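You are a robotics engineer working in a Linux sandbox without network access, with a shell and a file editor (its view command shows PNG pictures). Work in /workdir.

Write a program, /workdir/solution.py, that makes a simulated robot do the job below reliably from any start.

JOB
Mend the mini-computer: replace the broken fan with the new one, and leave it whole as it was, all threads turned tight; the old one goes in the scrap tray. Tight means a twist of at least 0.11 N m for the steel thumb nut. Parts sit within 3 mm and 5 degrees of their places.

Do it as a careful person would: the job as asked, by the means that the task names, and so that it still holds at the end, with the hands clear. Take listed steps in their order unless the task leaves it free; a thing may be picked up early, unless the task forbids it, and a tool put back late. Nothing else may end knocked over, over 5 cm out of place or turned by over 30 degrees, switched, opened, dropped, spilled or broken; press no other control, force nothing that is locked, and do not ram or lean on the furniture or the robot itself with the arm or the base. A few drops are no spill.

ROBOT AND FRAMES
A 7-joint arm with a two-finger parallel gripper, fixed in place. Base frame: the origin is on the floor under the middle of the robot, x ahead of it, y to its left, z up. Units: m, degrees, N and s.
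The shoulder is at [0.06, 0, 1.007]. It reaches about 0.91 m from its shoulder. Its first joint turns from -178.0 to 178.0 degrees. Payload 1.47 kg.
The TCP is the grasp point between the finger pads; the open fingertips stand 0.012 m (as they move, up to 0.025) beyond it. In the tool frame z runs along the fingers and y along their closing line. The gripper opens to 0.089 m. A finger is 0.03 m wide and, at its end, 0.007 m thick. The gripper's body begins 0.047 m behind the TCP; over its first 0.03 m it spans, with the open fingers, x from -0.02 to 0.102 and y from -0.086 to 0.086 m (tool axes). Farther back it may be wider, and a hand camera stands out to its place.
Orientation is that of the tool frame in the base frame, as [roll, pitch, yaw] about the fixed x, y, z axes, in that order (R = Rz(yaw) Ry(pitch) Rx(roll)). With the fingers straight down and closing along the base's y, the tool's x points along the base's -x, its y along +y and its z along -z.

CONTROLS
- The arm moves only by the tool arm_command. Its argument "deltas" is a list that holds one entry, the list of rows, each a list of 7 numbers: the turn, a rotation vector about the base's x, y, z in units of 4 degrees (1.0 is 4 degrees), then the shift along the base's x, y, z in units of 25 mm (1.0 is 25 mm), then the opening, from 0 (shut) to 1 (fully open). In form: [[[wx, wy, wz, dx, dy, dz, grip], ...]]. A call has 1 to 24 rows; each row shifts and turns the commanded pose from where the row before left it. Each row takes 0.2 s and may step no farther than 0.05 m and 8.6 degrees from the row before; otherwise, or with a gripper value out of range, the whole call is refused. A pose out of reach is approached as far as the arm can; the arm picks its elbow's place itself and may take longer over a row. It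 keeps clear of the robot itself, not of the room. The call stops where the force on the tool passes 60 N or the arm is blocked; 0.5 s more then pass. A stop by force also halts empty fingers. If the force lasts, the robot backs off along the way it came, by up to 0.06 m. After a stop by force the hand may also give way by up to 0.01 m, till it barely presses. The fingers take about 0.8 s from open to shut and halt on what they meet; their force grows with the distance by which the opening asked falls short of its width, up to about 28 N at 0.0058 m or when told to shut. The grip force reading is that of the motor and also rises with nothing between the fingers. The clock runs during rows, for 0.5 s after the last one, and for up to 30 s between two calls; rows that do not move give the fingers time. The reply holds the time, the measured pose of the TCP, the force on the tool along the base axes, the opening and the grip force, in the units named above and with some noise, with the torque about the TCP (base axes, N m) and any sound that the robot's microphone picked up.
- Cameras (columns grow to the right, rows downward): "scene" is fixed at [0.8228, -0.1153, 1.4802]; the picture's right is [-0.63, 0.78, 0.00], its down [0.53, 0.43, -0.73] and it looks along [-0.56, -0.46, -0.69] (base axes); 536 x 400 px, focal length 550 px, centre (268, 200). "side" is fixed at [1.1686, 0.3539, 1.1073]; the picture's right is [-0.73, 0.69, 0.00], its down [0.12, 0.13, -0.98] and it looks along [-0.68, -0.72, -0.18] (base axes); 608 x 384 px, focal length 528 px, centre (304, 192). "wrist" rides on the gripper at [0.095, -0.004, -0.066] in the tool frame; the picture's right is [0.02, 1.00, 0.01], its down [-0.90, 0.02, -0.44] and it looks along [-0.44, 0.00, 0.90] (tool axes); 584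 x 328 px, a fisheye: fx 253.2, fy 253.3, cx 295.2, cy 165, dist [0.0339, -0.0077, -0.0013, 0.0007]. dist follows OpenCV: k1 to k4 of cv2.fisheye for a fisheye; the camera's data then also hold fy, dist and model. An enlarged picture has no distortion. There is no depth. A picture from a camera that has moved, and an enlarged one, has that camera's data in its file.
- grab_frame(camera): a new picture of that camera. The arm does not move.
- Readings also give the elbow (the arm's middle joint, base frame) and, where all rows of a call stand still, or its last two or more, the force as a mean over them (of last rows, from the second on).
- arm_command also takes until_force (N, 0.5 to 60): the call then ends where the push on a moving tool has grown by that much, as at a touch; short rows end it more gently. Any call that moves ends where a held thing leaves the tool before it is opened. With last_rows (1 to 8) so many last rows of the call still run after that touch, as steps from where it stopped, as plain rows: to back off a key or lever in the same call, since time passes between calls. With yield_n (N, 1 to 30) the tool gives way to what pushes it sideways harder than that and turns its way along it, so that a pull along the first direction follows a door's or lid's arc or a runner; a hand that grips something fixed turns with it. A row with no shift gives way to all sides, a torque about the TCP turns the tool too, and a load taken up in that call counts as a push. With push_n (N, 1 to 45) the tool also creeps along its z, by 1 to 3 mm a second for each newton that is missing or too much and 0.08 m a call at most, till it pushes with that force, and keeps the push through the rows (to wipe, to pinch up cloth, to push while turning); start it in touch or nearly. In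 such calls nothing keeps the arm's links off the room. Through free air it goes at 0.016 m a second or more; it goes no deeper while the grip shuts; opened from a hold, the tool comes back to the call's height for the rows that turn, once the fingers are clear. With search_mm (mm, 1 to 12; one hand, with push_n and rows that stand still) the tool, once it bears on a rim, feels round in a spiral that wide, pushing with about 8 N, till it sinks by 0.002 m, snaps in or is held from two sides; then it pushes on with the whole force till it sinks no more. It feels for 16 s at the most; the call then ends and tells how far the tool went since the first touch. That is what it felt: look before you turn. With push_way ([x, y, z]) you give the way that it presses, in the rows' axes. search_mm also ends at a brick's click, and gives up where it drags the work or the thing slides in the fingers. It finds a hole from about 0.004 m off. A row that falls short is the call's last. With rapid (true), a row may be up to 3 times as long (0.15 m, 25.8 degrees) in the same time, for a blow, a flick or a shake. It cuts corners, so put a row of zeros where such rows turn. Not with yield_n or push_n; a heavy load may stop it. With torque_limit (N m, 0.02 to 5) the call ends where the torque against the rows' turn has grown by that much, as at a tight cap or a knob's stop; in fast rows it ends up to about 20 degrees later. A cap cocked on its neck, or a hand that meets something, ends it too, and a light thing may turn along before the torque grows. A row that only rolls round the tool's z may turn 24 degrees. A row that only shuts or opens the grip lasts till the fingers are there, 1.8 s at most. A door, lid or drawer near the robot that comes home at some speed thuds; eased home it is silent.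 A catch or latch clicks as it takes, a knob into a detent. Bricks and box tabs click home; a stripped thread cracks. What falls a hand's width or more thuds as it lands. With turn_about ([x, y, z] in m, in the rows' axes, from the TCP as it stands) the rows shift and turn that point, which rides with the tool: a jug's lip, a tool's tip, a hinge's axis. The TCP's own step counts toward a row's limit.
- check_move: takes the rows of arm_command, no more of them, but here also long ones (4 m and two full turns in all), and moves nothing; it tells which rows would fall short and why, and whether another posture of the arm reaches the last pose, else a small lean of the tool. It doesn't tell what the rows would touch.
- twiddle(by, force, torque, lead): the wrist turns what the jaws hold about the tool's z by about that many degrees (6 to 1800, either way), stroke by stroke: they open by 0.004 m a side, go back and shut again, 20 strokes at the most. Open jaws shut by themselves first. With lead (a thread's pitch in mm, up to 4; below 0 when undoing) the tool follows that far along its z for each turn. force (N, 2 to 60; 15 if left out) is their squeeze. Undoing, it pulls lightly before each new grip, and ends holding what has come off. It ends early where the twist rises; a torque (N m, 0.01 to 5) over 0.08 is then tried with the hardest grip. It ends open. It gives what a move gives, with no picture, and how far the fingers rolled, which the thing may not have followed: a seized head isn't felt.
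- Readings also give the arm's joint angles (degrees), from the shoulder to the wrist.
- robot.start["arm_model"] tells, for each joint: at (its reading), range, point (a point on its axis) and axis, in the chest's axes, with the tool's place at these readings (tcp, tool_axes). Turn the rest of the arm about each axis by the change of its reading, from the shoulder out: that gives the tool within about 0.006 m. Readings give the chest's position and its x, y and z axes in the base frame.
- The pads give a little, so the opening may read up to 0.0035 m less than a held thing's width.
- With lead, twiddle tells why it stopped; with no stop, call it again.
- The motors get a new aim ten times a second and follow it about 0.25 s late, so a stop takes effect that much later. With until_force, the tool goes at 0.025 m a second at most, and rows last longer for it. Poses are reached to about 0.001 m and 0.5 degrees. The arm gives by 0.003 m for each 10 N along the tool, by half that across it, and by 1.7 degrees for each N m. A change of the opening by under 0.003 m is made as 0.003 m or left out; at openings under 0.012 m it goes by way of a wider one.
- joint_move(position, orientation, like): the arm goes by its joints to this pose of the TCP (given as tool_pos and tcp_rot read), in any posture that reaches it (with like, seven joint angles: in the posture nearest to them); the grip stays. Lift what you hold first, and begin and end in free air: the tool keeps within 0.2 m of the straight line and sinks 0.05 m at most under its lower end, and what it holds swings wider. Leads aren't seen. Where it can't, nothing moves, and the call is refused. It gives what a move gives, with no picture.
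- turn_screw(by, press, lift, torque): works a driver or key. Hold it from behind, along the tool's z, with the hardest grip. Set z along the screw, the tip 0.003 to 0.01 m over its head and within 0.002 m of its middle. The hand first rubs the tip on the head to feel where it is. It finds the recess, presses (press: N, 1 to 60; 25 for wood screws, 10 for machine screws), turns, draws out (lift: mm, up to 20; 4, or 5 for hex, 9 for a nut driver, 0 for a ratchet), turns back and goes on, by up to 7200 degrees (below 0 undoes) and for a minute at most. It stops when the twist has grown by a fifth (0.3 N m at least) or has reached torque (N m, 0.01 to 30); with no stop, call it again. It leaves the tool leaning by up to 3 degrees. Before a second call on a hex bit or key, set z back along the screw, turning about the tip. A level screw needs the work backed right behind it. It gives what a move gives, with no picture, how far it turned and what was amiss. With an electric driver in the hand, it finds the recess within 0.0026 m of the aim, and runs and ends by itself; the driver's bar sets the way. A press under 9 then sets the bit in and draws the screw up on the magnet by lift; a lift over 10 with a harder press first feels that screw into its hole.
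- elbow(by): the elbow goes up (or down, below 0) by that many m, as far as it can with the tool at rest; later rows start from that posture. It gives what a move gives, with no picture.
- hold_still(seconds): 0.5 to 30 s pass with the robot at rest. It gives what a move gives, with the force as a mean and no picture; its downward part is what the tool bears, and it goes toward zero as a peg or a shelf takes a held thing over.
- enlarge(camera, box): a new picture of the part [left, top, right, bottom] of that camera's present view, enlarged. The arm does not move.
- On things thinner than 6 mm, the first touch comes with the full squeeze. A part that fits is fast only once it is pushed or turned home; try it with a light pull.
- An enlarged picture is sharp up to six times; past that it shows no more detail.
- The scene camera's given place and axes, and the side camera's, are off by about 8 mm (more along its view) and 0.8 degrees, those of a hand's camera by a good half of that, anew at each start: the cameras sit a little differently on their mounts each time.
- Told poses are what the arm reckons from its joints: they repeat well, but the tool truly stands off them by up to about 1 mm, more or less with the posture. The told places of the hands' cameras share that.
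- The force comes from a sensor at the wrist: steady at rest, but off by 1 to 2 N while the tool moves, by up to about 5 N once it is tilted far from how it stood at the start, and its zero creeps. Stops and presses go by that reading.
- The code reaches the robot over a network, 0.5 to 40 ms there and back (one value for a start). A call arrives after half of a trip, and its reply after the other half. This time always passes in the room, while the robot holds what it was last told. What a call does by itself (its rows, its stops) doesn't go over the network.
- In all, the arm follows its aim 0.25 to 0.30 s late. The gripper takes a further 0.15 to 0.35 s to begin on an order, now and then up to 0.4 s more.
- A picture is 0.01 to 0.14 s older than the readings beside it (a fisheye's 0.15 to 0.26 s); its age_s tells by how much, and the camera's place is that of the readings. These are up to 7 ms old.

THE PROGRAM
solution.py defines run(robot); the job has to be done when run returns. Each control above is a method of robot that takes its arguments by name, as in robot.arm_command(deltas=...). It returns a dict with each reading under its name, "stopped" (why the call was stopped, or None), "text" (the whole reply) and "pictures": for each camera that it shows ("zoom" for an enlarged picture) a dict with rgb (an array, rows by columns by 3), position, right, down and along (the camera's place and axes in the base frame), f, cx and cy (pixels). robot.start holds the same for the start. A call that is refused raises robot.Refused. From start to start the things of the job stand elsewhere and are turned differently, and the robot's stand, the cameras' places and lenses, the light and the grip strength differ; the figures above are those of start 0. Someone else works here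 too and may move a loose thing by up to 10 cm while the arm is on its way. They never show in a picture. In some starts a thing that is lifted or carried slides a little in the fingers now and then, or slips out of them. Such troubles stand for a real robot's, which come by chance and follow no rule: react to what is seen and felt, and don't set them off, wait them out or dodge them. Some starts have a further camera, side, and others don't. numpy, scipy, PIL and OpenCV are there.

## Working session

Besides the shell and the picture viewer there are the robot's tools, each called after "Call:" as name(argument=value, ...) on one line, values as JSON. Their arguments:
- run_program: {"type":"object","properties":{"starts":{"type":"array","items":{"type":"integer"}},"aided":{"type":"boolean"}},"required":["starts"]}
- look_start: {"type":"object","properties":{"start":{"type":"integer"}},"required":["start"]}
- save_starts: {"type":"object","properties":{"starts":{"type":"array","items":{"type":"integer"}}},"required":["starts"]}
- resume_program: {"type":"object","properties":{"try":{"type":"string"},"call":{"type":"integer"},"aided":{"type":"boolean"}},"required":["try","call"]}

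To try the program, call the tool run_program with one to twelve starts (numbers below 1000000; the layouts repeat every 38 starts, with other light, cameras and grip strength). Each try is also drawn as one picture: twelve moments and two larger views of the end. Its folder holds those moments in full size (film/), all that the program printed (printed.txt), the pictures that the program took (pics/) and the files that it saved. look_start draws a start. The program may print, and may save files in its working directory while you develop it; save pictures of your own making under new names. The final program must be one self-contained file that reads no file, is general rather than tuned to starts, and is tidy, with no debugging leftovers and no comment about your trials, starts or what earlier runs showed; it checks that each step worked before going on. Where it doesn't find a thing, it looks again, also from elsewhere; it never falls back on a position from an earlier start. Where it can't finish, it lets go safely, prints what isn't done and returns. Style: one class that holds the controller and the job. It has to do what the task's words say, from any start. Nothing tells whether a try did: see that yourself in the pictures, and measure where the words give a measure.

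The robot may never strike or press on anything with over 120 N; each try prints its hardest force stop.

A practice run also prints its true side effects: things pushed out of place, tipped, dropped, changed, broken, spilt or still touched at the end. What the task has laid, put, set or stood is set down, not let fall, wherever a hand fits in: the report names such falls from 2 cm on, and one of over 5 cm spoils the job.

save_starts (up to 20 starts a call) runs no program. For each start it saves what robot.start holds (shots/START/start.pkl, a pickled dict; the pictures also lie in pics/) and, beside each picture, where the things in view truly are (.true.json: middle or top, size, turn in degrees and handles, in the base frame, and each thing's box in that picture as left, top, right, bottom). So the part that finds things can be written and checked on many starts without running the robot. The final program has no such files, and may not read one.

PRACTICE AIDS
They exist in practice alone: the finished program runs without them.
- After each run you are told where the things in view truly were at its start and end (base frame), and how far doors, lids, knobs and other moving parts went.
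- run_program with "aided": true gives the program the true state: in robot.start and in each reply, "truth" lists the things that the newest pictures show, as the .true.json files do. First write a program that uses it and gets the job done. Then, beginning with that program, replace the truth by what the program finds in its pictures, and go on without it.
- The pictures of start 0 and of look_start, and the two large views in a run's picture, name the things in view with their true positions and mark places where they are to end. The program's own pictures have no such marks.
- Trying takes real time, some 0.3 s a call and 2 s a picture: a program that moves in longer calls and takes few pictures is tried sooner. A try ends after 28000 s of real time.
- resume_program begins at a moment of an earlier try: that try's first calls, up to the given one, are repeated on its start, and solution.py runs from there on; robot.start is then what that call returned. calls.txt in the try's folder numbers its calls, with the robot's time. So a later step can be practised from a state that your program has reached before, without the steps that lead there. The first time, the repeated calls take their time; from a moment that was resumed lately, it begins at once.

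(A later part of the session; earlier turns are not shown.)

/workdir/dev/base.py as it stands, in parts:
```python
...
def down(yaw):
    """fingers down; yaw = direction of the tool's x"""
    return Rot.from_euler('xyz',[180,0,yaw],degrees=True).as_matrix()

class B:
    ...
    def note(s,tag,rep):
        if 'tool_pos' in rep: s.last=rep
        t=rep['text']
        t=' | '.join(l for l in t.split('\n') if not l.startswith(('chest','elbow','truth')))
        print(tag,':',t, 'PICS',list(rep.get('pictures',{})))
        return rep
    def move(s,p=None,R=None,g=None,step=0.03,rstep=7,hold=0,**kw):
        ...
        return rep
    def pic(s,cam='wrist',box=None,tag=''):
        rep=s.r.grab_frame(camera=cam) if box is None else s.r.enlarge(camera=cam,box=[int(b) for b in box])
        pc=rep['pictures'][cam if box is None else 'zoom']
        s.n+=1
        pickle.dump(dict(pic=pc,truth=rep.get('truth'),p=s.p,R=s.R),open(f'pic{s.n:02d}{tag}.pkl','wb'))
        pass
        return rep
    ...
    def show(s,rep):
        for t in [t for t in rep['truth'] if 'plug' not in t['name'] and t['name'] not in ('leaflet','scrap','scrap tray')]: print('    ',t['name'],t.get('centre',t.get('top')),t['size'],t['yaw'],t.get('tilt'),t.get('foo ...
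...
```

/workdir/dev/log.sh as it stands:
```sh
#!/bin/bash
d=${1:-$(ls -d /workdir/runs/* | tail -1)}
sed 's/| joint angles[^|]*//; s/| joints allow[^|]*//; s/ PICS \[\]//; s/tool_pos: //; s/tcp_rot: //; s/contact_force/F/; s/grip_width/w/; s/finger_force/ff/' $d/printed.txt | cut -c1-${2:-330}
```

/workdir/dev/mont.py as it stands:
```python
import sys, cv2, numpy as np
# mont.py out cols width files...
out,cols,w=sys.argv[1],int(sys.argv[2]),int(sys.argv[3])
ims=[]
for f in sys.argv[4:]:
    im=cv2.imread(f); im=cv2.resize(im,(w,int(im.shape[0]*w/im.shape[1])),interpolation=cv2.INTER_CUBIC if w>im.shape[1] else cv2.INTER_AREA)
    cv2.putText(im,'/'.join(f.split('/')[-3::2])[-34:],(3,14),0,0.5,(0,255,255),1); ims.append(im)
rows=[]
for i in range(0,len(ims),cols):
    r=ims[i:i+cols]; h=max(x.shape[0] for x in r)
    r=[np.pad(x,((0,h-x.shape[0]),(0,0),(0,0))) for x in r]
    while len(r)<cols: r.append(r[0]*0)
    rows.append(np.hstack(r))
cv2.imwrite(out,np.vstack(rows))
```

```bash
cd /workdir; d=$(ls -d runs/* | tail -1); dev/log.sh | head -24; python3 dev/mont.py v/a.jpg 3 560 $(ls $d/pics/*.png | tail -n 6)
```

```text
tw : t: 283.2 | [0.2787, -0.568, 0.8161] | [-179.7, -0.5, 113.2] | F: [-0.1, 0.0, 0.2] | mean force: [0.1, -0.03, 0.22] | torque: [0.0, -0.01, 0.0] | w: 0.0228 | ff: 0.1 | fingers rolled: -900.0 | strokes: 6
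tw : t: 300.8 | [0.2783, -0.5677, 0.8214] | [-179.7, -0.3, 113.3] | F: [-0.2, 0.0, 0.0] | torque: [0.0, -0.03, 0.0] | w: 0.0151 | ff: 28.4 | fingers rolled: -180.0 | strokes: 2 | stopped: it has come off its thread and is still held
move : t: 303.2 | [0.2785, -0.5677, 0.8612] | [-179.7, -0.3, 113.3] | F: [-0.1, -0.3, -0.1] | torque: [0.05, -0.02, 0.0] | w: 0.0151 | ff: 28.2 
move : t: 307.5 | [0.2807, -0.4096, 0.8586] | [-179.9, -0.1, -17.2] | F: [0.0, -0.3, 0.3] | torque: [0.05, 0.0, 0.0] | w: 0.0151 | ff: 28.1 
move : t: 308.9 | [0.2792, -0.4101, 0.7654] | [-179.9, 0.1, -17.6] | F: [-0.2, -0.4, -0.2] | torque: [0.07, -0.02, 0.0] | w: 0.0151 | ff: 28.1 
move : t: 311.9 | [0.2806, -0.4105, 0.7563] | [-179.9, 0.1, -17.6] | F: [-0.1, 0.0, 0.7] | torque: [0.03, -0.01, 0.0] | w: 0.0151 | ff: 28.2 | stopped in row 12: the force on the tool changed by as much as was asked; the commanded pose now lies on the row's line, as far along as the tool got
move : t: 313.4 | [0.2806, -0.4105, 0.7564] | [-179.9, 0.1, -17.6] | F: [-0.2, -0.1, 0.2] | mean force: [-0.09, -0.26, 0.16] | torque: [0.02, -0.04, 0.0] | w: 0.0307 | ff: 0.0 
move : t: 314.8 | [0.2802, -0.4097, 0.8503] | [-179.9, 0.1, -17.6] | F: [0.0, -0.4, 0.3] | torque: [0.05, 0.01, 0.0] | w: 0.0307 | ff: 0.1 
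move : t: 316.6 | [0.358, -0.54, 0.8497] | [-179.8, 0.2, -17.6] | F: [-0.1, -0.4, 0.2] | torque: [0.05, -0.01, 0.0] | w: 0.0307 | ff: 0.0 
move : t: 317.9 | [0.3579, -0.5388, 0.81] | [-179.8, 0.1, -17.6] | F: [0.0, 0.2, 0.4] | torque: [-0.03, 0.01, 0.0] | w: 0.0307 | ff: 0.0 
move : t: 319.9 | [0.3579, -0.5388, 0.8099] | [-179.9, 0.1, -17.6] | F: [-0.1, 0.1, 0.1] | mean force: [-0.01, 0.05, 0.37] | torque: [-0.05, -0.03, 0.0] | w: 0.0089 | ff: 28.2 
move : t: 323.3 | [0.358, -0.5386, 0.8297] | [-179.8, 0.1, -17.6] | F: [-0.2, -0.2, -1.5] | mean force: [-0.13, -0.14, -1.47] | torque: [0.03, -0.03, -0.01] | w: 0.0089 | ff: 28.3 
move : t: 325.2 | [0.3576, -0.5403, 0.8605] | [-179.8, 0.1, -17.6] | F: [-0.1, -0.3, -1.1] | mean force: [0.0, -0.31, -1.12] | torque: [0.04, -0.02, 0.0] | w: 0.0089 | ff: 27.6 
     new fan [0.436, -0.435, 0.732] [0.054, 0.054, 0.014] 69.0 0 [0.725, 0.739] {}
     vented cover [0.358, -0.54, 0.84] [0.161, 0.134, 0.023] 162.0 0 [0.829, 0.852] {}
     steel thumb nut [0.28, -0.41, 0.734] [0.015, 0.015, 0.018] 162.0 0 [0.725, 0.743] {}
     mini computer [0.358, -0.539, 0.755] [0.161, 0.134, 0.061] 162.0 0 [0.725, 0.786] {}
move : t: 327.2 | [0.5453, -0.5101, 0.851] | [179.7, 0.1, 0.0] | F: [-0.3, -0.4, -1.0] | torque: [0.05, -0.04, 0.0] | w: 0.0089 | ff: 28.0 
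move : t: 328.6 | [0.5451, -0.5098, 0.7636] | [179.8, 0.1, 0.0] | F: [-0.6, -0.2, -1.5] | torque: [0.05, -0.08, 0.0] | w: 0.0089 | ff: 28.1 
move : t: 331.3 | [0.5454, -0.5098, 0.7568] | [179.9, 0.1, 0.0] | F: [0.4, -0.2, -0.1] | torque: [0.05, -0.02, 0.0] | w: 0.0089 | ff: 27.9 | stopped in row 11: the force on the tool changed by as much as was asked; the commanded pose now lies on the row's line, as far along as the tool got
move : t: 332.9 | [0.5455, -0.5099, 0.7568] | [179.9, 0.1, 0.0] | F: [0.1, -0.1, 0.0] | mean force: [0.03, -0.14, 0.03] | torque: [0.03, 0.01, 0.0] | w: 0.0312 | ff: 0.1 
move : t: 334.4 | [0.5451, -0.5095, 0.8497] | [179.7, -0.1, 0.0] | F: [-0.2, 0.0, 0.1] | torque: [0.0, -0.03, 0.0] | w: 0.0312 | ff: 0.1 
move : t: 337.0 | [0.2706, -0.5102, 0.8998] | [179.9, 0.0, -17.4] | F: [0.3, -0.6, -0.1] | torque: [0.07, 0.03, -0.01] | w: 0.0888 | ff: 0.1 
     new fan [0.436, -0.435, 0.732] [0.054, 0.054, 0.014] 69.0 0 [0.725, 0.739] {}
```

View /workdir/v/a.jpg

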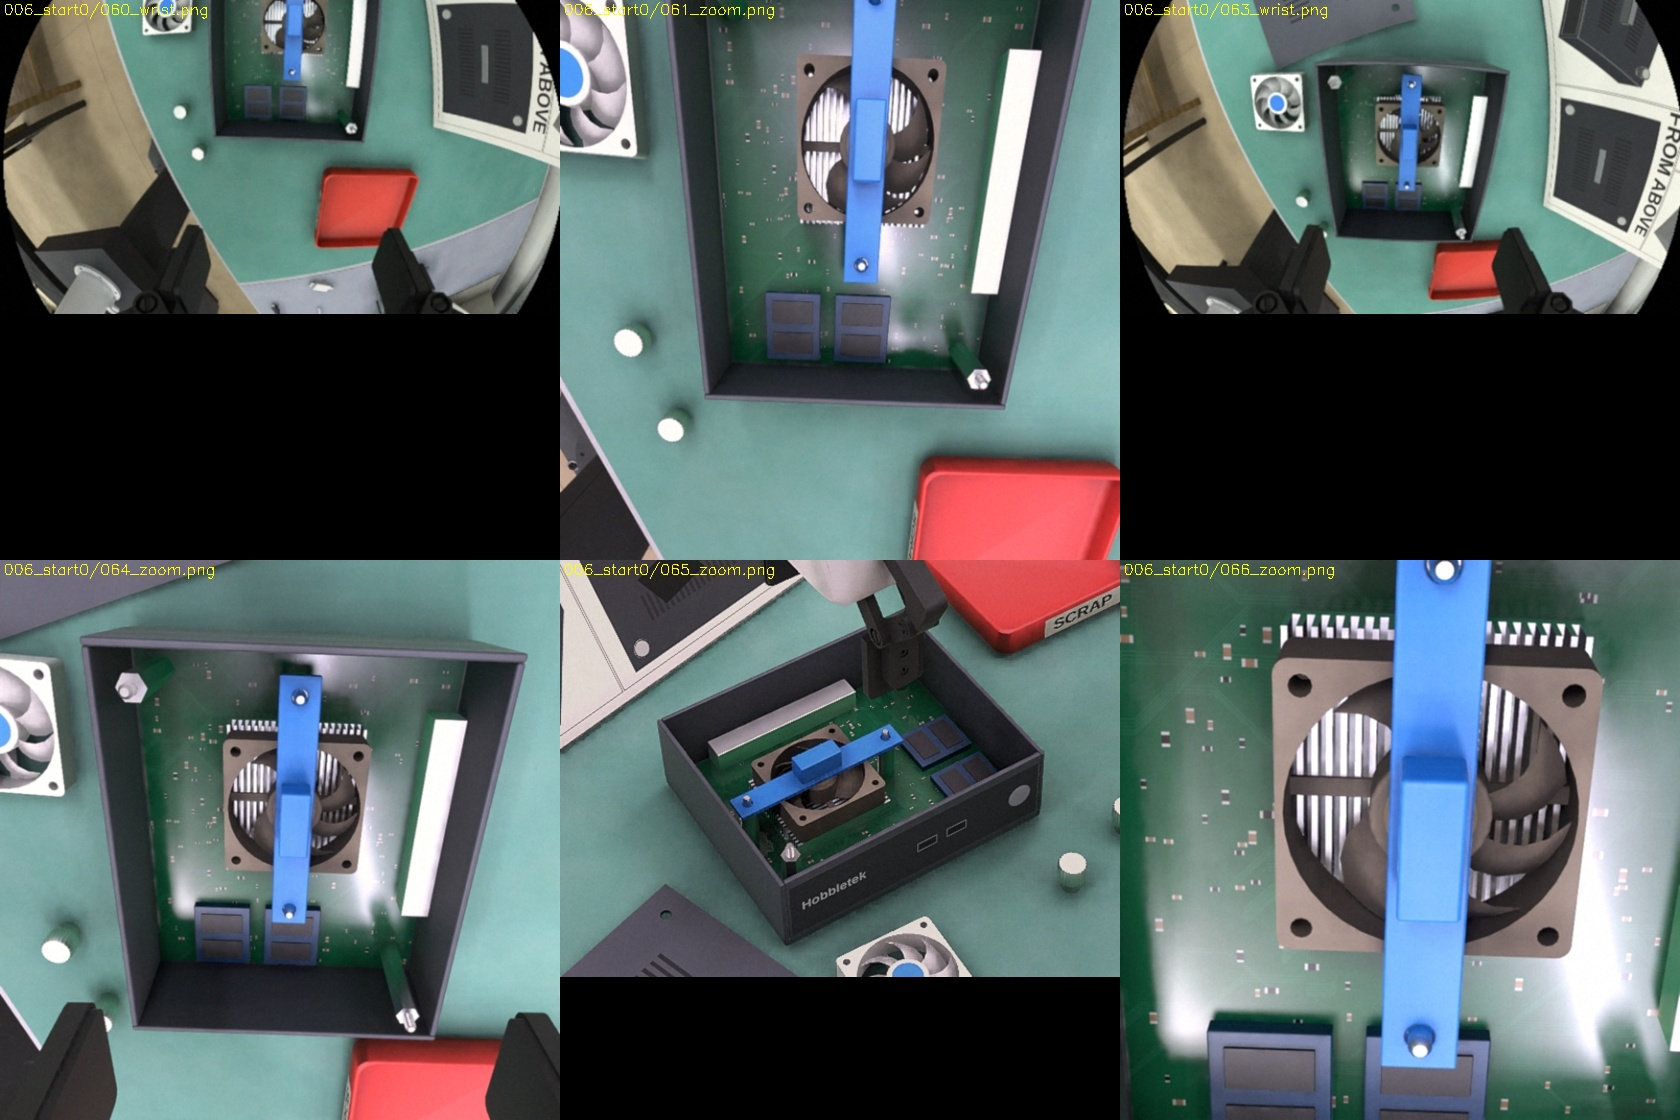

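```bash
cd /workdir; tail -1 runs/006_start0/calls.txt; python3 - <<'E'
s=open('dev/base.py').read()
s=s.replace("    def pic(s,","""    def fine(s,p,R=None,n=3,**kw):
        R=s.R if R is None else R
        s.move(p,R,**kw)
        for i in range(n):
            e=np.array(p)-s.p; w=np.degrees(Rot.from_matrix(R@s.R.T).as_rotvec())
            print('   err',(e*1000).round(1),w.round(2))
            if np.linalg.norm(e)<0.00025: break
            s.move(p,R,hold=1)
    def pic(s,""")
open('dev/base.py','w').write(s)
E
cat dev/base.py > solution.py; cat >> solution.py <<'E'
def run(robot):
    b=B(robot)
    yaw=-17.6; Z=0.725; R=down(yaw)
    b.fine([0.377,-0.545,0.82],R,g=0.3)
    b.fine([0.377,-0.545,0.791],R,step=0.01)
    b.move(g=0,hold=2)
    b.pic('wrist',[205,90,385,320])
    b.move(b.p+[0,0,0.015],step=0.002,hold=3)
    b.move([0.377,-0.545,0.85],R)
    b.pic('wrist',[205,90,385,320])
    b.move([0.19,-0.43,0.85],R)
    b.move([0.19,-0.43,0.762],R)
    b.move([0.19,-0.43,0.745],R,step=0.001,until_force=3)
    b.move(g=0.3,hold=2)
    b.move([0.19,-0.43,0.85],R)
    b.pic('wrist',[205,60,385,240])
    b.fine([0.377,-0.545,0.83],R,g=0.75)
    b.pic('wrist',[205,90,385,270])
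    b.fine([0.377,-0.545,0.771],R,step=0.01)
    b.pic('scene',[190,190,330,320])
    b.move(g=0,hold=2)
    b.move([0.377,-0.545,0.785],R,step=0.002,hold=3)
    b.move([0.377,-0.545,0.84],R)
    b.pic('wrist',[195,90,395,320])
    b.move([0.145,-0.576,0.84],R)
    b.move([0.145,-0.576,0.76],R)
    b.move([0.145,-0.576,0.74],R,step=0.001,until_force=3)
    b.move(g=0.75,hold=2)
    b.move([0.145,-0.576,0.84],R)
    b.move([0.33,-0.53,0.84],R)
    r=b.pic('wrist',[195,20,395,220]); b.show(r)
    b.move([0.436,-0.435,0.84],down(69),g=0.75)
    r=b.pic();b.pic('scene',[200,200,360,360])
E
```

```text
53 338.5 s enlarge
```

Call:
resume_program(try="006_start0", call=49, aided=true)

```text
start 0: the program ran to its end; ended at 391 s after 43 calls; force stops 0; side effects: none; picture: runs/007_start0/film.png
truly, at the start (base frame, m): new fan middle [0.436, -0.435, 0.732], turned 69.0 degrees; vented cover middle [0.358, -0.54, 0.79], turned 162.0 degrees; steel thumb nut middle [0.438, -0.51, 0.791], turned -126.0 degrees; steel thumb nut middle [0.279, -0.57, 0.79], turned 162.0 degrees; scrap top [0.145, -0.576, 0.728], turned 162.0 degrees; mini computer middle [0.358, -0.54, 0.755], turned 162.0 degrees
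truly, at the end (base frame, m): new fan middle [0.436, -0.435, 0.732], turned 69.0 degrees; vented cover middle [0.545, -0.51, 0.736], turned -180.0 degrees; blue fan clamp middle [0.191, -0.43, 0.733], turned 163.0 degrees; steel thumb nut middle [0.33, -0.411, 0.734], turned 58.0 degrees; steel thumb nut middle [0.28, -0.41, 0.734], turned 162.0 degrees; broken fan middle [0.144, -0.576, 0.736], turned 162.0 degrees; scrap top [0.145, -0.576, 0.728], turned 162.0 degrees; mini computer middle [0.357, -0.538, 0.755], turned 162.0 degrees; leaflet middle [0.425, -0.78, 0.849], turned 176.0 degrees; scrap tray middle [0.145, -0.576, 0.736], turned 162.0 degrees
, 0.7607] | tcp_rot: [179.9, 0.1, -17.4] | contact_force: [0.0, -0.2, -0.2] | torque: [0.02, 0.0, 0.0] | grip_width: 0.0535 | finger_force: 27.7 | joint angles: [-76.8, 37.3, -5.4, 100.5, 4.7, 42.3, -67.2] | joints allow a turn about the tool's z of: [270.0, -140.0] PICS []
move : t: 382.8 | tool_pos: [0.145, -0.5765, 0.7537] | tcp_rot: [179.9, 0.1, -17.4] | contact_force: [-0.1, -0.3, 0.8] | torque: [0.09, 0.03, 0.0] | grip_width: 0.0535 | finger_force: 27.3 | joint angles: [-76.8, 38.1, -5.4, 100.5, 4.8, 41.5, -67.2] | joints allow a turn about the tool's z of: [270.0, -140.0] | stopped in row 10: the force on the tool changed by as much as was asked; the commanded pose now lies on the row's line, as far along as the tool got PICS []
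move : t: 384.3 | tool_pos: [0.145, -0.5765, 0.7537] | tcp_rot: [179.9, 0.1, -17.4] | contact_force: [0.1, -0.5, 0.6] | mean force: [0.16, -0.33, 0.28] | torque: [0.08, 0.02, 0.0] | grip_width: 0.0667 | finger_force: 0.0 | joint angles: [-76.8, 38.1, -5.4, 100.5, 4.8, 41.6, -67.2] | joints allow a turn about the tool's z of: [270.0, -140.0] PICS []
move : t: 385.5 | tool_pos: [0.1446, -0.5751, 0.8397] | tcp_rot: [-180.0, -0.3, -18.0] | contact_force: [-0.5, 0.2, -0.3] | torque: [-0.02, -0.07, 0.0] | grip_width: 0.0667 | finger_force: 0.0 | joint angles: [-76.3, 29.2, -6.3, 99.2, 4.3, 51.7, -66.5] | joints allow a turn about the tool's z of: [270.0, -140.0] PICS []
move : t: 387.5 | tool_pos: [0.3299, -0.5313, 0.8402] | tcp_rot: [-180.0, -0.2, -17.6] | contact_force: [-0.1, 0.1, -0.3] | torque: [-0.01, 0.0, 0.0] | grip_width: 0.0667 | finger_force: 0.0 | joint angles: [-60.4, 31.6, -3.3, 95.0, 2.3, 53.3, -47.0] | joints allow a turn about the tool's z of: [250.0, -160.0] PICS []
     new fan [0.436, -0.435, 0.732] [0.054, 0.054, 0.014] 69.0 0 [0.725, 0.739] {}
     vented cover [0.545, -0.51, 0.736] [0.161, 0.134, 0.023] -180.0 0 [0.725, 0.748] {}
     steel thumb nut [0.33, -0.411, 0.734] [0.015, 0.015, 0.018] 58.0 0 [0.725, 0.743] {}
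     steel thumb nut [0.28, -0.41, 0.734] [0.015, 0.015, 0.018] 162.0 0 [0.725, 0.743] {}
     mini computer [0.357, -0.538, 0.755] [0.161, 0.134, 0.061] 162.0 0 [0.725, 0.786] {}
move : t: 390.7 | tool_pos: [0.4366, -0.4345, 0.8401] | tcp_rot: [179.8, 0.3, 69.1] | contact_force: [-0.4, 0.0, -0.2] | torque: [0.0, -0.05, 0.0] | grip_width: 0.0667 | finger_force: 0.1 | joint angles: [-61.1, 28.4, 13.9, 101.2, -8.7, 51.1, -112.4] | joints allow a turn about the tool's z of: [330.0, -90.0] PICS []
```

```bash
cd /workdir; d=$(ls -d runs/* | tail -1); dev/log.sh $d 200 | sed 's/| torque[^|]*//' | head -60; python3 dev/mont.py v/a.jpg 3 520 $(ls $d/pics/*.png | tail -n 9)
```

```text
move : t: 340.0 | [0.3765, -0.5458, 0.8208] | [179.8, -0.1, -18.0] | F: [0.0, -0.1, 0.1] | w: 0.0269 | ff: 0.0 
   err [ 0.5  0.8 -0.8] [0.22 0.03 0.4 ]
move : t: 340.9 | [0.3768, -0.545, 0.8197] | [-179.5, 0.0, -17.4] | F: [-0.2, 0.1, 0.0] | w: 0.0269 | ff: 0.0 
   err [0.2 0.  0.3] [-0.48  0.15 -0.2 ]
move : t: 341.9 | [0.3768, -0.5449, 0.8197] | [179.9, -0.1, -17.4] | F: [0.2, 0.2, 0.1] | w: 0.0269 | ff: 0.0 
   err [ 0.2 -0.1  0.3] [ 0.13  0.07 -0.2 ]
move : t: 342.9 | [0.3769, -0.5449, 0.8198] | [179.9, -0.1, -18.0] | F: [0.0, -0.1, -0.1] | w: 0.0269 | ff: 0.0 
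move : t: 344.0 | [0.3774, -0.5453, 0.7916] | [180.0, 0.2, -17.4] | F: [-0.3, -0.1, -0.1] | w: 0.0269 | ff: 0.1 
   err [-0.4  0.3 -0.6] [-0.06 -0.19 -0.2 ]
move : t: 345.0 | [0.3766, -0.5444, 0.7913] | [-179.9, 0.2, -17.4] | F: [0.0, -0.3, -0.3] | w: 0.0269 | ff: 0.0 
   err [ 0.4 -0.6 -0.3] [-0.16 -0.16 -0.2 ]
move : t: 346.0 | [0.3772, -0.5449, 0.7905] | [179.8, -0.2, -17.9] | F: [0.0, -0.4, 0.5] | w: 0.0269 | ff: 0.0 
   err [-0.2 -0.1  0.5] [0.25 0.13 0.3 ]
move : t: 346.9 | [0.3773, -0.545, 0.7905] | [-179.9, 0.2, -17.4] | F: [-0.1, -0.5, 0.3] | w: 0.0269 | ff: 0.1 
move : t: 348.7 | [0.3769, -0.5453, 0.7917] | [-179.9, 0.2, -17.6] | F: [0.4, 0.7, 1.2] | mean force: [0.09, 0.35, 0.86] | w: 0.0108 | ff: 27.7 
move : t: 351.5 | [0.3769, -0.5453, 0.8064] | [-179.9, 0.2, -17.4] | F: [-0.2, 0.0, 0.1] | mean force: [-0.03, -0.11, 0.02] | w: 0.0108 | ff: 27.8 | heard: pop
move : t: 352.5 | [0.3768, -0.5447, 0.8502] | [179.9, -0.1, -17.4] | F: [0.0, -0.4, -0.2] | w: 0.0108 | ff: 27.4 
move : t: 354.7 | [0.1892, -0.4305, 0.8492] | [-179.6, -0.1, -17.9] | F: [-0.2, 0.0, 0.0] | w: 0.0108 | ff: 28.1 
move : t: 355.8 | [0.1907, -0.43, 0.7629] | [179.8, -0.1, -17.4] | F: [-0.2, -0.1, 0.0] | w: 0.0108 | ff: 27.3 
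move : t: 358.3 | [0.1909, -0.4305, 0.7563] | [179.9, 0.0, -17.4] | F: [0.0, 0.0, 0.9] | w: 0.0108 | ff: 28.3 | stopped in row 10: the force on the tool changed by as much 
move : t: 359.9 | [0.1909, -0.4305, 0.7563] | [179.9, 0.0, -17.4] | F: [-0.1, -0.2, 0.3] | mean force: [0.01, -0.18, 0.34] | w: 0.0269 | ff: 0.1 
move : t: 361.3 | [0.1896, -0.4291, 0.8499] | [179.7, -0.1, -18.0] | F: [-0.1, -0.3, 0.3] | w: 0.0269 | ff: 0.1 
move : t: 363.5 | [0.3775, -0.5453, 0.8297] | [-180.0, 0.2, -17.5] | F: [0.2, -0.3, 0.5] | w: 0.0667 | ff: 0.0 
   err [-0.5  0.3  0.3] [-0.06 -0.19 -0.1 ]
move : t: 364.4 | [0.3772, -0.5452, 0.8297] | [179.9, 0.1, -17.5] | F: [-0.2, 0.0, 0.5] | w: 0.0667 | ff: 0.0 
   err [-0.2  0.2  0.3] [ 0.07 -0.13 -0.1 ]
move : t: 365.4 | [0.3758, -0.545, 0.8298] | [-179.7, -0.2, -17.5] | F: [-0.1, -0.3, 0.3] | w: 0.0667 | ff: 0.1 
   err [1.2 0.  0.2] [-0.23  0.28 -0.1 ]
move : t: 366.4 | [0.3775, -0.5452, 0.8306] | [179.9, 0.1, -18.0] | F: [-0.3, -0.5, 0.3] | w: 0.0667 | ff: 0.1 
move : t: 368.2 | [0.3772, -0.5447, 0.7713] | [179.9, 0.1, -17.5] | F: [-0.1, -0.2, 0.3] | w: 0.0667 | ff: 0.0 
   err [-0.2 -0.3 -0.3] [ 0.07 -0.13 -0.1 ]
move : t: 369.2 | [0.3764, -0.5452, 0.7713] | [-179.7, -0.2, -17.5] | F: [0.0, -0.1, 0.4] | w: 0.0667 | ff: 0.0 
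   err [ 0.6  0.2 -0.3] [-0.23  0.28 -0.1 ]
move : t: 370.1 | [0.3776, -0.5456, 0.77] | [179.9, 0.1, -17.5] | F: [0.1, 0.0, 0.2] | w: 0.0667 | ff: 0.1 
   err [-0.6  0.6  1. ] [ 0.07 -0.13 -0.1 ]
move : t: 371.1 | [0.3771, -0.5446, 0.7711] | [179.9, 0.1, -17.5] | F: [-0.1, -0.1, 0.3] | w: 0.0667 | ff: 0.0 
move : t: 373.4 | [0.3771, -0.5447, 0.7712] | [179.9, 0.1, -17.5] | F: [-0.2, 0.1, 0.1] | mean force: [-0.13, 0.01, 0.32] | w: 0.054 | ff: 27.9 
move : t: 376.0 | [0.377, -0.5445, 0.7851] | [179.9, 0.1, -17.5] | F: [-0.2, -0.1, 0.0] | mean force: [-0.1, -0.09, -0.09] | w: 0.0535 | ff: 28.3 
move : t: 377.0 | [0.3765, -0.545, 0.8403] | [-179.6, -0.1, -18.0] | F: [-0.1, -0.2, -1.0] | w: 0.0535 | ff: 27.7 
move : t: 379.2 | [0.146, -0.5764, 0.8402] | [179.9, 0.0, -17.4] | F: [0.0, 0.0, -0.1] | w: 0.0535 | ff: 27.5 
move : t: 380.3 | [0.1446, -0.5769, 0.7607] | [179.9, 0.1, -17.4] | F: [0.0, -0.2, -0.2] | w: 0.0535 | ff: 27.7 
move : t: 382.8 | [0.145, -0.5765, 0.7537] | [179.9, 0.1, -17.4] | F: [-0.1, -0.3, 0.8] | w: 0.0535 | ff: 27.3 | stopped in row 10: the force on the tool changed by as much
move : t: 384.3 | [0.145, -0.5765, 0.7537] | [179.9, 0.1, -17.4] | F: [0.1, -0.5, 0.6] | mean force: [0.16, -0.33, 0.28] | w: 0.0667 | ff: 0.0 
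move : t: 385.5 | [0.1446, -0.5751, 0.8397] | [-180.0, -0.3, -18.0] | F: [-0.5, 0.2, -0.3] | w: 0.0667 | ff: 0.0 
move : t: 387.5 | [0.3299, -0.5313, 0.8402] | [-180.0, -0.2, -17.6] | F: [-0.1, 0.1, -0.3] | w: 0.0667 | ff: 0.0 
     new fan [0.436, -0.435, 0.732] [0.054, 0.054, 0.014] 69.0 0 [0.725, 0.739] {}
     vented cover [0.545, -0.51, 0.736] [0.161, 0.134, 0.023] -180.0 0 [0.725, 0.748] {}
     steel thumb nut [0.33, -0.411, 0.734] [0.015, 0.015, 0.018] 58.0 0 [0.725, 0.743] {}
     steel thumb nut [0.28, -0.41, 0.734] [0.015, 0.015, 0.018] 162.0 0 [0.725, 0.743] {}
     mini computer [0.357, -0.538, 0.755] [0.161, 0.134, 0.061] 162.0 0 [0.725, 0.786] {}
move : t: 390.7 | [0.4366, -0.4345, 0.8401] | [179.8, 0.3, 69.1] | F: [-0.4, 0.0, -0.2] | w: 0.0667 | ff: 0.1 
```

View /workdir/v/a.jpg

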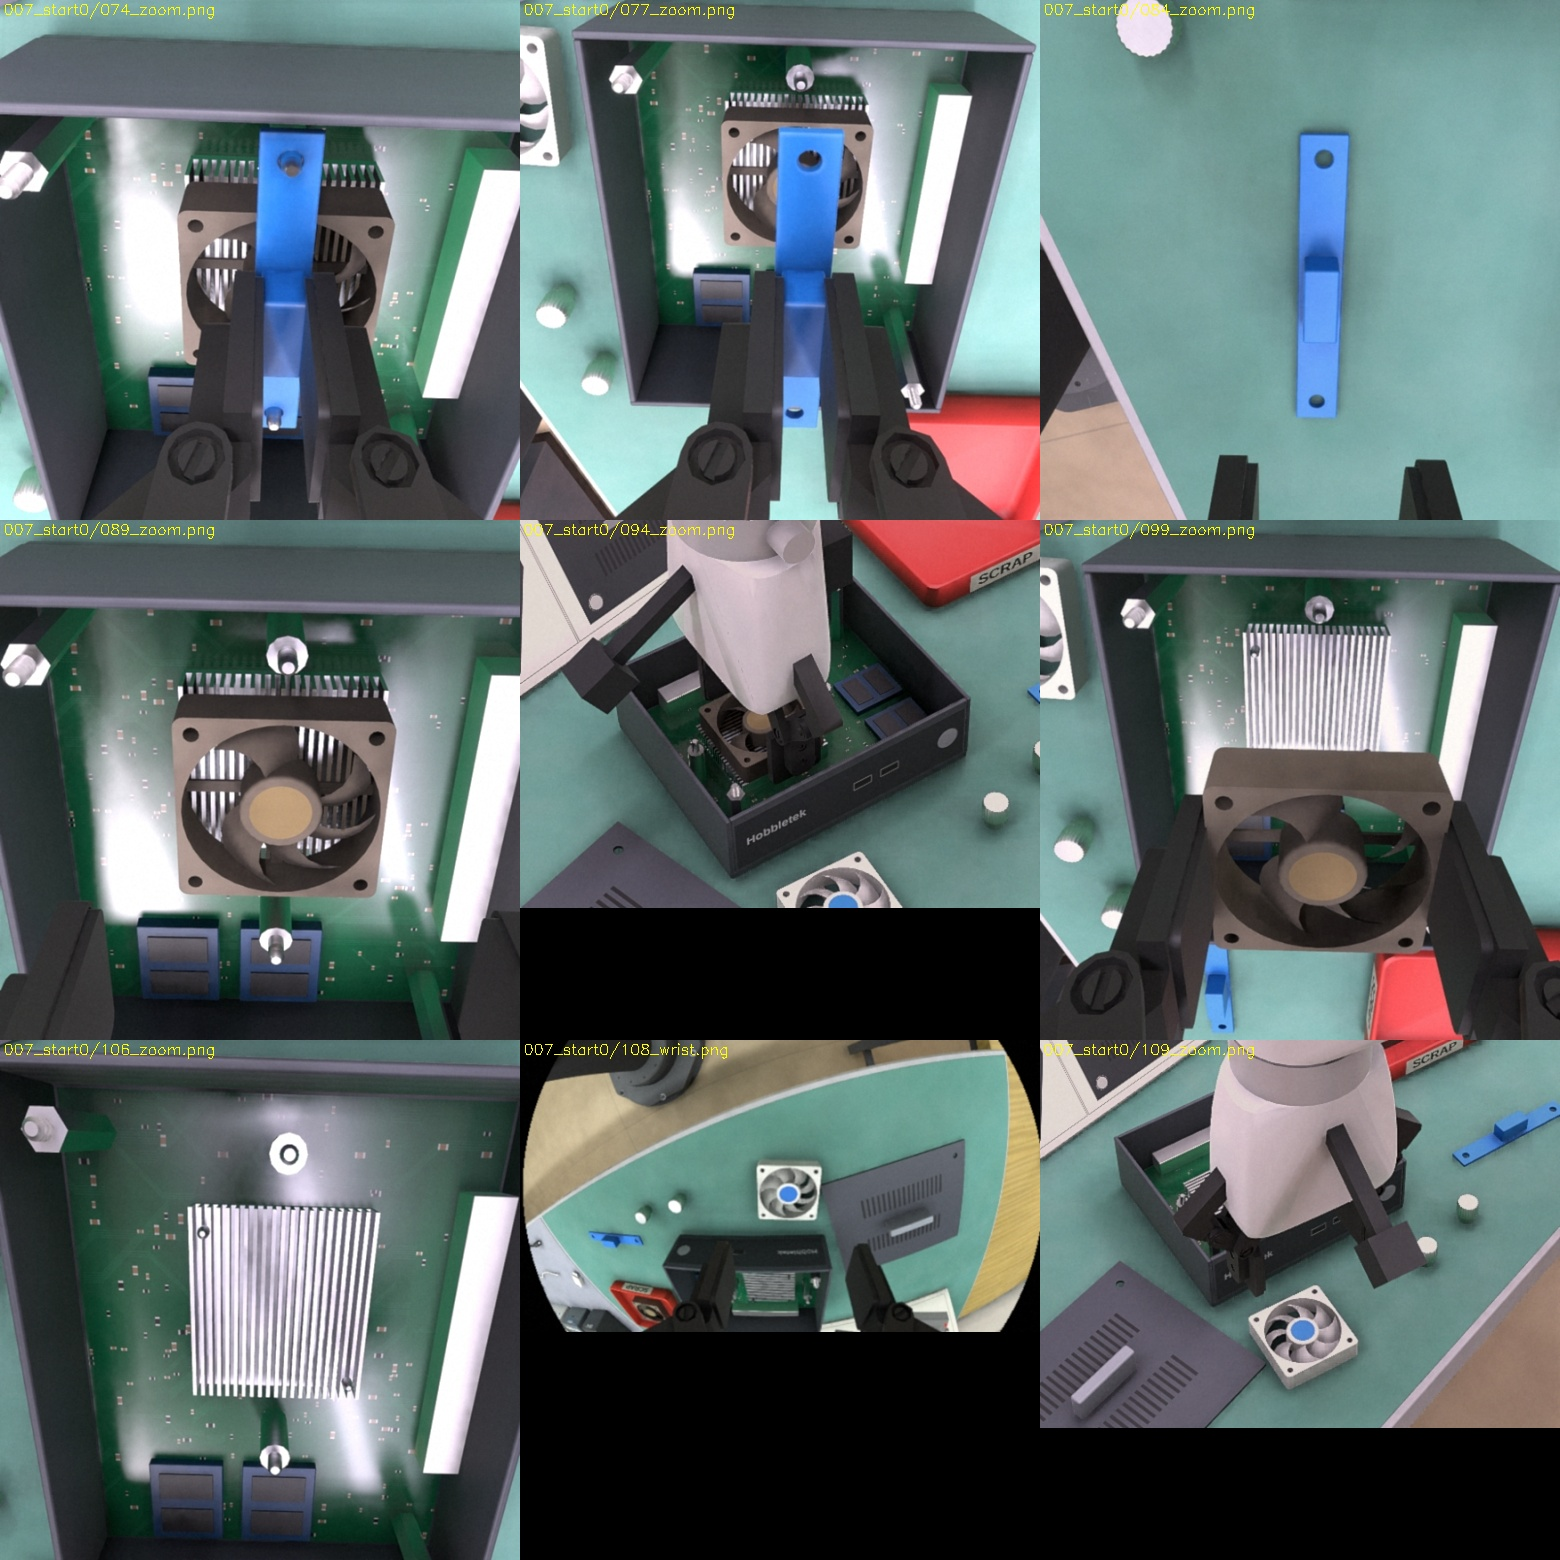

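```bash
cd /workdir; tail -3 runs/007_start0/calls.txt; cat dev/base.py > solution.py; cat >> solution.py <<'E'
def run(robot):
    b=B(robot)
    yaw=-17.6; Z=0.725; R=down(yaw)
    def go(p,**kw):
        b.move(p,**kw)
        for i in range(3):
            e=np.array(p)-b.p; print('   err',(e*1000).round(1))
            if np.linalg.norm(e[:2])<0.0003: break
            b.move(p,hold=1)
    def still(n,**kw): return b.note('still',robot.arm_command(deltas=[[[0]*6+[b.g]]*n],**kw))
    b.pic('wrist',[245,100,345,200])
    go([0.436,-0.435,0.752],R=down(69),g=0.72)
    b.move(g=0,hold=2)
    b.move([0.436,-0.435,0.84])
    b.move([0.3765,-0.5445,0.84],R)
    b.pic('wrist',[195,90,395,320])
    go([0.3765,-0.5445,0.782],R=R)
    b.move(b.p-[0,0,0.014],step=0.001,until_force=4)
    r=b.pic('wrist',[195,120,395,320]); b.show(r)
    still(8,push_n=10)
    b.move(g=0.72,hold=2)
    b.move([0.377,-0.545,0.84])
    r=b.pic('wrist',[205,90,385,270]); b.show(r)
    b.move([0.191,-0.43,0.84],R,g=0.3)
    go([0.1909,-0.4305,0.7565],R=R)
    b.move(g=0,hold=2)
    b.move([0.191,-0.43,0.84])
    b.move([0.3765,-0.5445,0.84],R)
    go([0.3765,-0.5445,0.803],R=R)
    b.pic('wrist',[205,90,385,320])
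    b.move(b.p-[0,0,0.016],step=0.001,until_force=4)
    r=b.pic('wrist',[205,90,385,320]); b.show(r)
    still(8,push_n=10)
    still(8,push_n=25)
    r=b.pic('wrist',[205,90,385,320]); b.show(r)
    b.move(g=0.3,hold=2)
    b.move([0.377,-0.545,0.85])
    b.move([0.5455,-0.5099,0.85],down(0))
    go([0.5455,-0.5099,0.757])
    b.move(g=0,hold=2)
    b.move([0.5455,-0.5099,0.84])
    b.move([0.3575,-0.5384,0.84],R)
    b.pic('wrist',[140,50,450,320])
    go([0.3575,-0.5384,0.822],R=R)
    b.pic('wrist',[140,50,240,150])
    b.move(b.p-[0,0,0.016],step=0.001,until_force=4)
    r=b.pic('wrist',[140,50,240,150]); b.show(r)
    b.move(g=0.35,hold=2)
    b.move([0.3575,-0.5384,0.85])
    b.move([0.3301,-0.4106,0.85])
    go([0.3301,-0.4106,0.758])
    b.move(g=0,hold=2)
    b.move([0.3301,-0.4106,0.84])
    b.move([0.437,-0.5085,0.84],down(yaw+90))
    r=b.pic('wrist',[245,170,345,290]); b.show(r)
    go([0.437,-0.5085,0.823])
    b.move(b.p-[0,0,0.01],step=0.001,until_force=3)
    r=b.pic('wrist',[245,190,345,290]); b.show(r)
E
```

```text
90 390.7 s arm_command
91 390.7 s grab_frame
92 390.7 s enlarge
```

Call:
resume_program(try="007_start0", call=90, aided=true)

```text
start 0: the program ran to its end; ended at 466 s after 57 calls; force stops 0; side effects: mc nut0 is still touched; picture: runs/008_start0/film.png
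truly, at the start (base frame, m): new fan middle [0.436, -0.435, 0.732], turned 69.0 degrees; vented cover middle [0.358, -0.54, 0.79], turned 162.0 degrees; steel thumb nut middle [0.438, -0.51, 0.791], turned -126.0 degrees; steel thumb nut middle [0.279, -0.57, 0.79], turned 162.0 degrees; scrap top [0.145, -0.576, 0.728], turned 162.0 degrees; mini computer middle [0.358, -0.54, 0.755], turned 162.0 degrees
truly, at the end (base frame, m): new fan middle [0.378, -0.547, 0.753], turned -18.0 degrees; vented cover middle [0.359, -0.539, 0.794], turned 161.0 degrees; blue fan clamp middle [0.378, -0.547, 0.768], turned 162.0 degrees; steel thumb nut middle [0.437, -0.509, 0.795], turned 148.0 degrees; steel thumb nut middle [0.28, -0.41, 0.734], turned 162.0 degrees; broken fan middle [0.144, -0.576, 0.736], turned 162.0 degrees; scrap top [0.145, -0.576, 0.728], turned 162.0 degrees; mini computer middle [0.359, -0.541, 0.755], turned 162.0 degrees; leaflet middle [0.425, -0.78, 0.849], turned 176.0 degrees; scrap tray middle [0.145, -0.576, 0.736], turned 162.0 degrees
.5, 8.7, 82.7, -6.0, 58.5, -122.6] | joints allow a turn about the tool's z of: [330.0, -60.0] PICS []
     new fan [0.378, -0.547, 0.753] [0.054, 0.054, 0.014] -18.0 0 [0.746, 0.76] {}
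     vented cover [0.359, -0.539, 0.794] [0.161, 0.134, 0.023] 161.0 3 [0.778, 0.809] {}
     blue fan clamp [0.378, -0.547, 0.768] [0.1, 0.014, 0.015] 162.0 0 [0.76, 0.776] {}
     steel thumb nut [0.436, -0.508, 0.815] [0.015, 0.015, 0.018] 148.0 1 [0.805, 0.824] {}
     steel thumb nut [0.28, -0.41, 0.734] [0.015, 0.015, 0.018] 162.0 0 [0.725, 0.743] {}
     broken fan [0.144, -0.576, 0.736] [0.054, 0.054, 0.014] 162.0 0 [0.728, 0.743] {}
     mini computer [0.359, -0.541, 0.755] [0.161, 0.134, 0.061] 162.0 0 [0.725, 0.786] {}
move : t: 462.5 | tool_pos: [0.4376, -0.508, 0.8232] | tcp_rot: [179.9, -0.4, 72.4] | contact_force: [-0.2, 0.1, -0.2] | torque: [-0.02, -0.03, 0.0] | grip_width: 0.0149 | finger_force: 27.8 | joint angles: [-59.9, 40.8, 8.6, 83.2, -6.2, 56.7, -122.3] | joints allow a turn about the tool's z of: [330.0, -70.0] PICS []
   err [-0.6 -0.5 -0.2]
move : t: 463.4 | tool_pos: [0.4368, -0.5086, 0.8229] | tcp_rot: [179.9, -0.5, 72.4] | contact_force: [-0.1, -0.1, -0.1] | torque: [0.02, -0.01, -0.01] | grip_width: 0.0149 | finger_force: 27.6 | joint angles: [-60.0, 40.8, 8.6, 83.2, -6.2, 56.7, -122.4] | joints allow a turn about the tool's z of: [330.0, -70.0] PICS []
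   err [0.2 0.1 0.1]
move : t: 465.5 | tool_pos: [0.4369, -0.5089, 0.8193] | tcp_rot: [179.9, -0.5, 72.4] | contact_force: [-0.5, -0.2, 0.7] | torque: [0.03, -0.07, 0.0] | grip_width: 0.0149 | finger_force: 28.6 | joint angles: [-59.9, 41.1, 8.5, 83.3, -6.2, 56.3, -122.4] | joints allow a turn about the tool's z of: [330.0, -70.0] | stopped in row 8: the force on the tool changed by as much as was asked; the commanded pose now lies on the row's line, as far along as the tool got PICS []
     new fan [0.378, -0.547, 0.753] [0.054, 0.054, 0.014] -18.0 0 [0.746, 0.76] {}
     vented cover [0.359, -0.539, 0.794] [0.161, 0.134, 0.023] 161.0 4 [0.778, 0.809] {}
     blue fan clamp [0.378, -0.547, 0.768] [0.1, 0.014, 0.015] 162.0 0 [0.76, 0.776] {}
     steel thumb nut [0.437, -0.509, 0.795] [0.015, 0.015, 0.018] 148.0 1 [0.786, 0.804] {}
     steel thumb nut [0.28, -0.41, 0.734] [0.015, 0.015, 0.018] 162.0 0 [0.725, 0.743] {}
     broken fan [0.144, -0.576, 0.736] [0.054, 0.054, 0.014] 162.0 0 [0.728, 0.743] {}
     mini computer [0.359, -0.541, 0.755] [0.161, 0.134, 0.061] 162.0 0 [0.725, 0.786] {}
```

```bash
cd /workdir; d=$(ls -d runs/* | tail -1); dev/log.sh $d 400 | sed 's/| torque[^|]*//; s/the force on the tool changed.*got//' | grep -E 'err|still|stopped|heard|^     (new|blue|vent|mini)' | cut -c1-220; tail -3 $d/calls.txt; python3 dev/mont.py v/a.jpg 4 400 $(ls $d/pics/*.png | tail -n 12)
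```

```text
   err [-0.2 -0.1 -0.9]
   err [-0.1 -0.9 -0.1]
   err [0.3 0.2 0.2]
   err [0.2 0.3 0.1]
move : t: 405.6 | [0.3766, -0.5447, 0.7736] | [179.9, -0.2, -17.9] | F: [-0.3, -0.3, 0.8] | w: 0.0535 | ff: 27.5 | stopped in row 14: 
     new fan [0.376, -0.545, 0.753] [0.054, 0.054, 0.014] -18.0 0 [0.746, 0.761] {}
     vented cover [0.545, -0.51, 0.736] [0.161, 0.134, 0.023] -180.0 0 [0.725, 0.748] {}
     blue fan clamp [0.191, -0.43, 0.733] [0.1, 0.014, 0.015] 163.0 0 [0.725, 0.74] {}
     mini computer [0.357, -0.538, 0.755] [0.161, 0.134, 0.061] 162.0 0 [0.725, 0.786] {}
still : t: 407.8 | [0.3768, -0.5451, 0.7734] | [-179.9, -0.1, -17.9] | F: [-0.8, 1.5, 9.1] | mean force: [-1.21, 1.73, 8.67] | w: 0.0535 | ff: 27.6 
     new fan [0.376, -0.545, 0.753] [0.054, 0.054, 0.014] -18.0 0 [0.746, 0.76] {}
     vented cover [0.545, -0.51, 0.736] [0.161, 0.134, 0.023] -180.0 0 [0.725, 0.748] {}
     blue fan clamp [0.191, -0.43, 0.733] [0.1, 0.014, 0.015] 163.0 0 [0.725, 0.74] {}
     mini computer [0.357, -0.538, 0.755] [0.161, 0.134, 0.061] 162.0 0 [0.725, 0.786] {}
   err [-0.2  0.9 -0.6]
   err [-0.2 -0.5  0.5]
   err [-0.3 -0.3  0.3]
   err [ 0.  -0.2 -0.3]
move : t: 427.0 | [0.3763, -0.5444, 0.7942] | [180.0, -0.1, -17.4] | F: [-0.5, -0.1, 0.9] | w: 0.0108 | ff: 28.0 | stopped in row 15: 
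     new fan [0.376, -0.545, 0.753] [0.054, 0.054, 0.014] -18.0 0 [0.746, 0.76] {}
     vented cover [0.545, -0.51, 0.736] [0.161, 0.134, 0.023] -180.0 0 [0.725, 0.748] {}
     blue fan clamp [0.376, -0.545, 0.769] [0.1, 0.014, 0.015] 163.0 0 [0.762, 0.777] {}
     mini computer [0.357, -0.538, 0.755] [0.161, 0.134, 0.061] 162.0 0 [0.725, 0.786] {}
still : t: 429.2 | [0.3763, -0.5447, 0.7938] | [180.0, 0.0, -17.6] | F: [-4.0, 3.5, 9.6] | mean force: [-3.42, 3.19, 8.86] | w: 0.0108 | ff: 28.2 
still : t: 431.4 | [0.3778, -0.5465, 0.7925] | [179.8, 0.0, -17.5] | F: [-6.8, 9.2, 25.0] | mean force: [-6.25, 8.38, 22.64] | w: 0.0108 | ff: 27.9 | heard: snap
     new fan [0.378, -0.547, 0.753] [0.054, 0.054, 0.014] -18.0 0 [0.746, 0.76] {}
     vented cover [0.545, -0.51, 0.736] [0.161, 0.134, 0.023] -180.0 0 [0.725, 0.748] {}
     blue fan clamp [0.378, -0.547, 0.768] [0.1, 0.014, 0.015] 162.0 0 [0.76, 0.776] {}
     mini computer [0.359, -0.541, 0.755] [0.161, 0.134, 0.061] 162.0 0 [0.725, 0.786] {}
   err [-0.1  0.  -0.2]
   err [ 0.  -0.4  0.3]
   err [ 0.8  0.3 -0.1]
   err [ 0.  -0.2  0.3]
move : t: 449.9 | [0.3587, -0.5392, 0.8175] | [-179.8, 0.3, -17.9] | F: [0.1, 0.0, 0.8] | w: 0.0089 | ff: 27.7 | stopped in row 10: 
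     new fan [0.378, -0.547, 0.753] [0.054, 0.054, 0.014] -18.0 0 [0.746, 0.76] {}
     vented cover [0.358, -0.539, 0.797] [0.161, 0.134, 0.023] 162.0 0 [0.785, 0.809] {}
     blue fan clamp [0.378, -0.547, 0.768] [0.1, 0.014, 0.015] 162.0 0 [0.76, 0.776] {}
     mini computer [0.359, -0.541, 0.755] [0.161, 0.134, 0.061] 162.0 0 [0.725, 0.786] {}
   err [ 0.   0.  -0.6]
     new fan [0.378, -0.547, 0.753] [0.054, 0.054, 0.014] -18.0 0 [0.746, 0.76] {}
     vented cover [0.359, -0.539, 0.794] [0.161, 0.134, 0.023] 161.0 3 [0.778, 0.809] {}
     blue fan clamp [0.378, -0.547, 0.768] [0.1, 0.014, 0.015] 162.0 0 [0.76, 0.776] {}
     mini computer [0.359, -0.541, 0.755] [0.161, 0.134, 0.061] 162.0 0 [0.725, 0.786] {}
   err [-0.6 -0.5 -0.2]
   err [0.2 0.1 0.1]
move : t: 465.5 | [0.4369, -0.5089, 0.8193] | [179.9, -0.5, 72.4] | F: [-0.5, -0.2, 0.7] | w: 0.0149 | ff: 28.6 | stopped in row 8: 
     new fan [0.378, -0.547, 0.753] [0.054, 0.054, 0.014] -18.0 0 [0.746, 0.76] {}
     vented cover [0.359, -0.539, 0.794] [0.161, 0.134, 0.023] 161.0 4 [0.778, 0.809] {}
     blue fan clamp [0.378, -0.547, 0.768] [0.1, 0.014, 0.015] 162.0 0 [0.76, 0.776] {}
     mini computer [0.359, -0.541, 0.755] [0.161, 0.134, 0.061] 162.0 0 [0.725, 0.786] {}
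145 463.4 s arm_command
146 465.5 s arm_command
147 465.5 s enlarge
```

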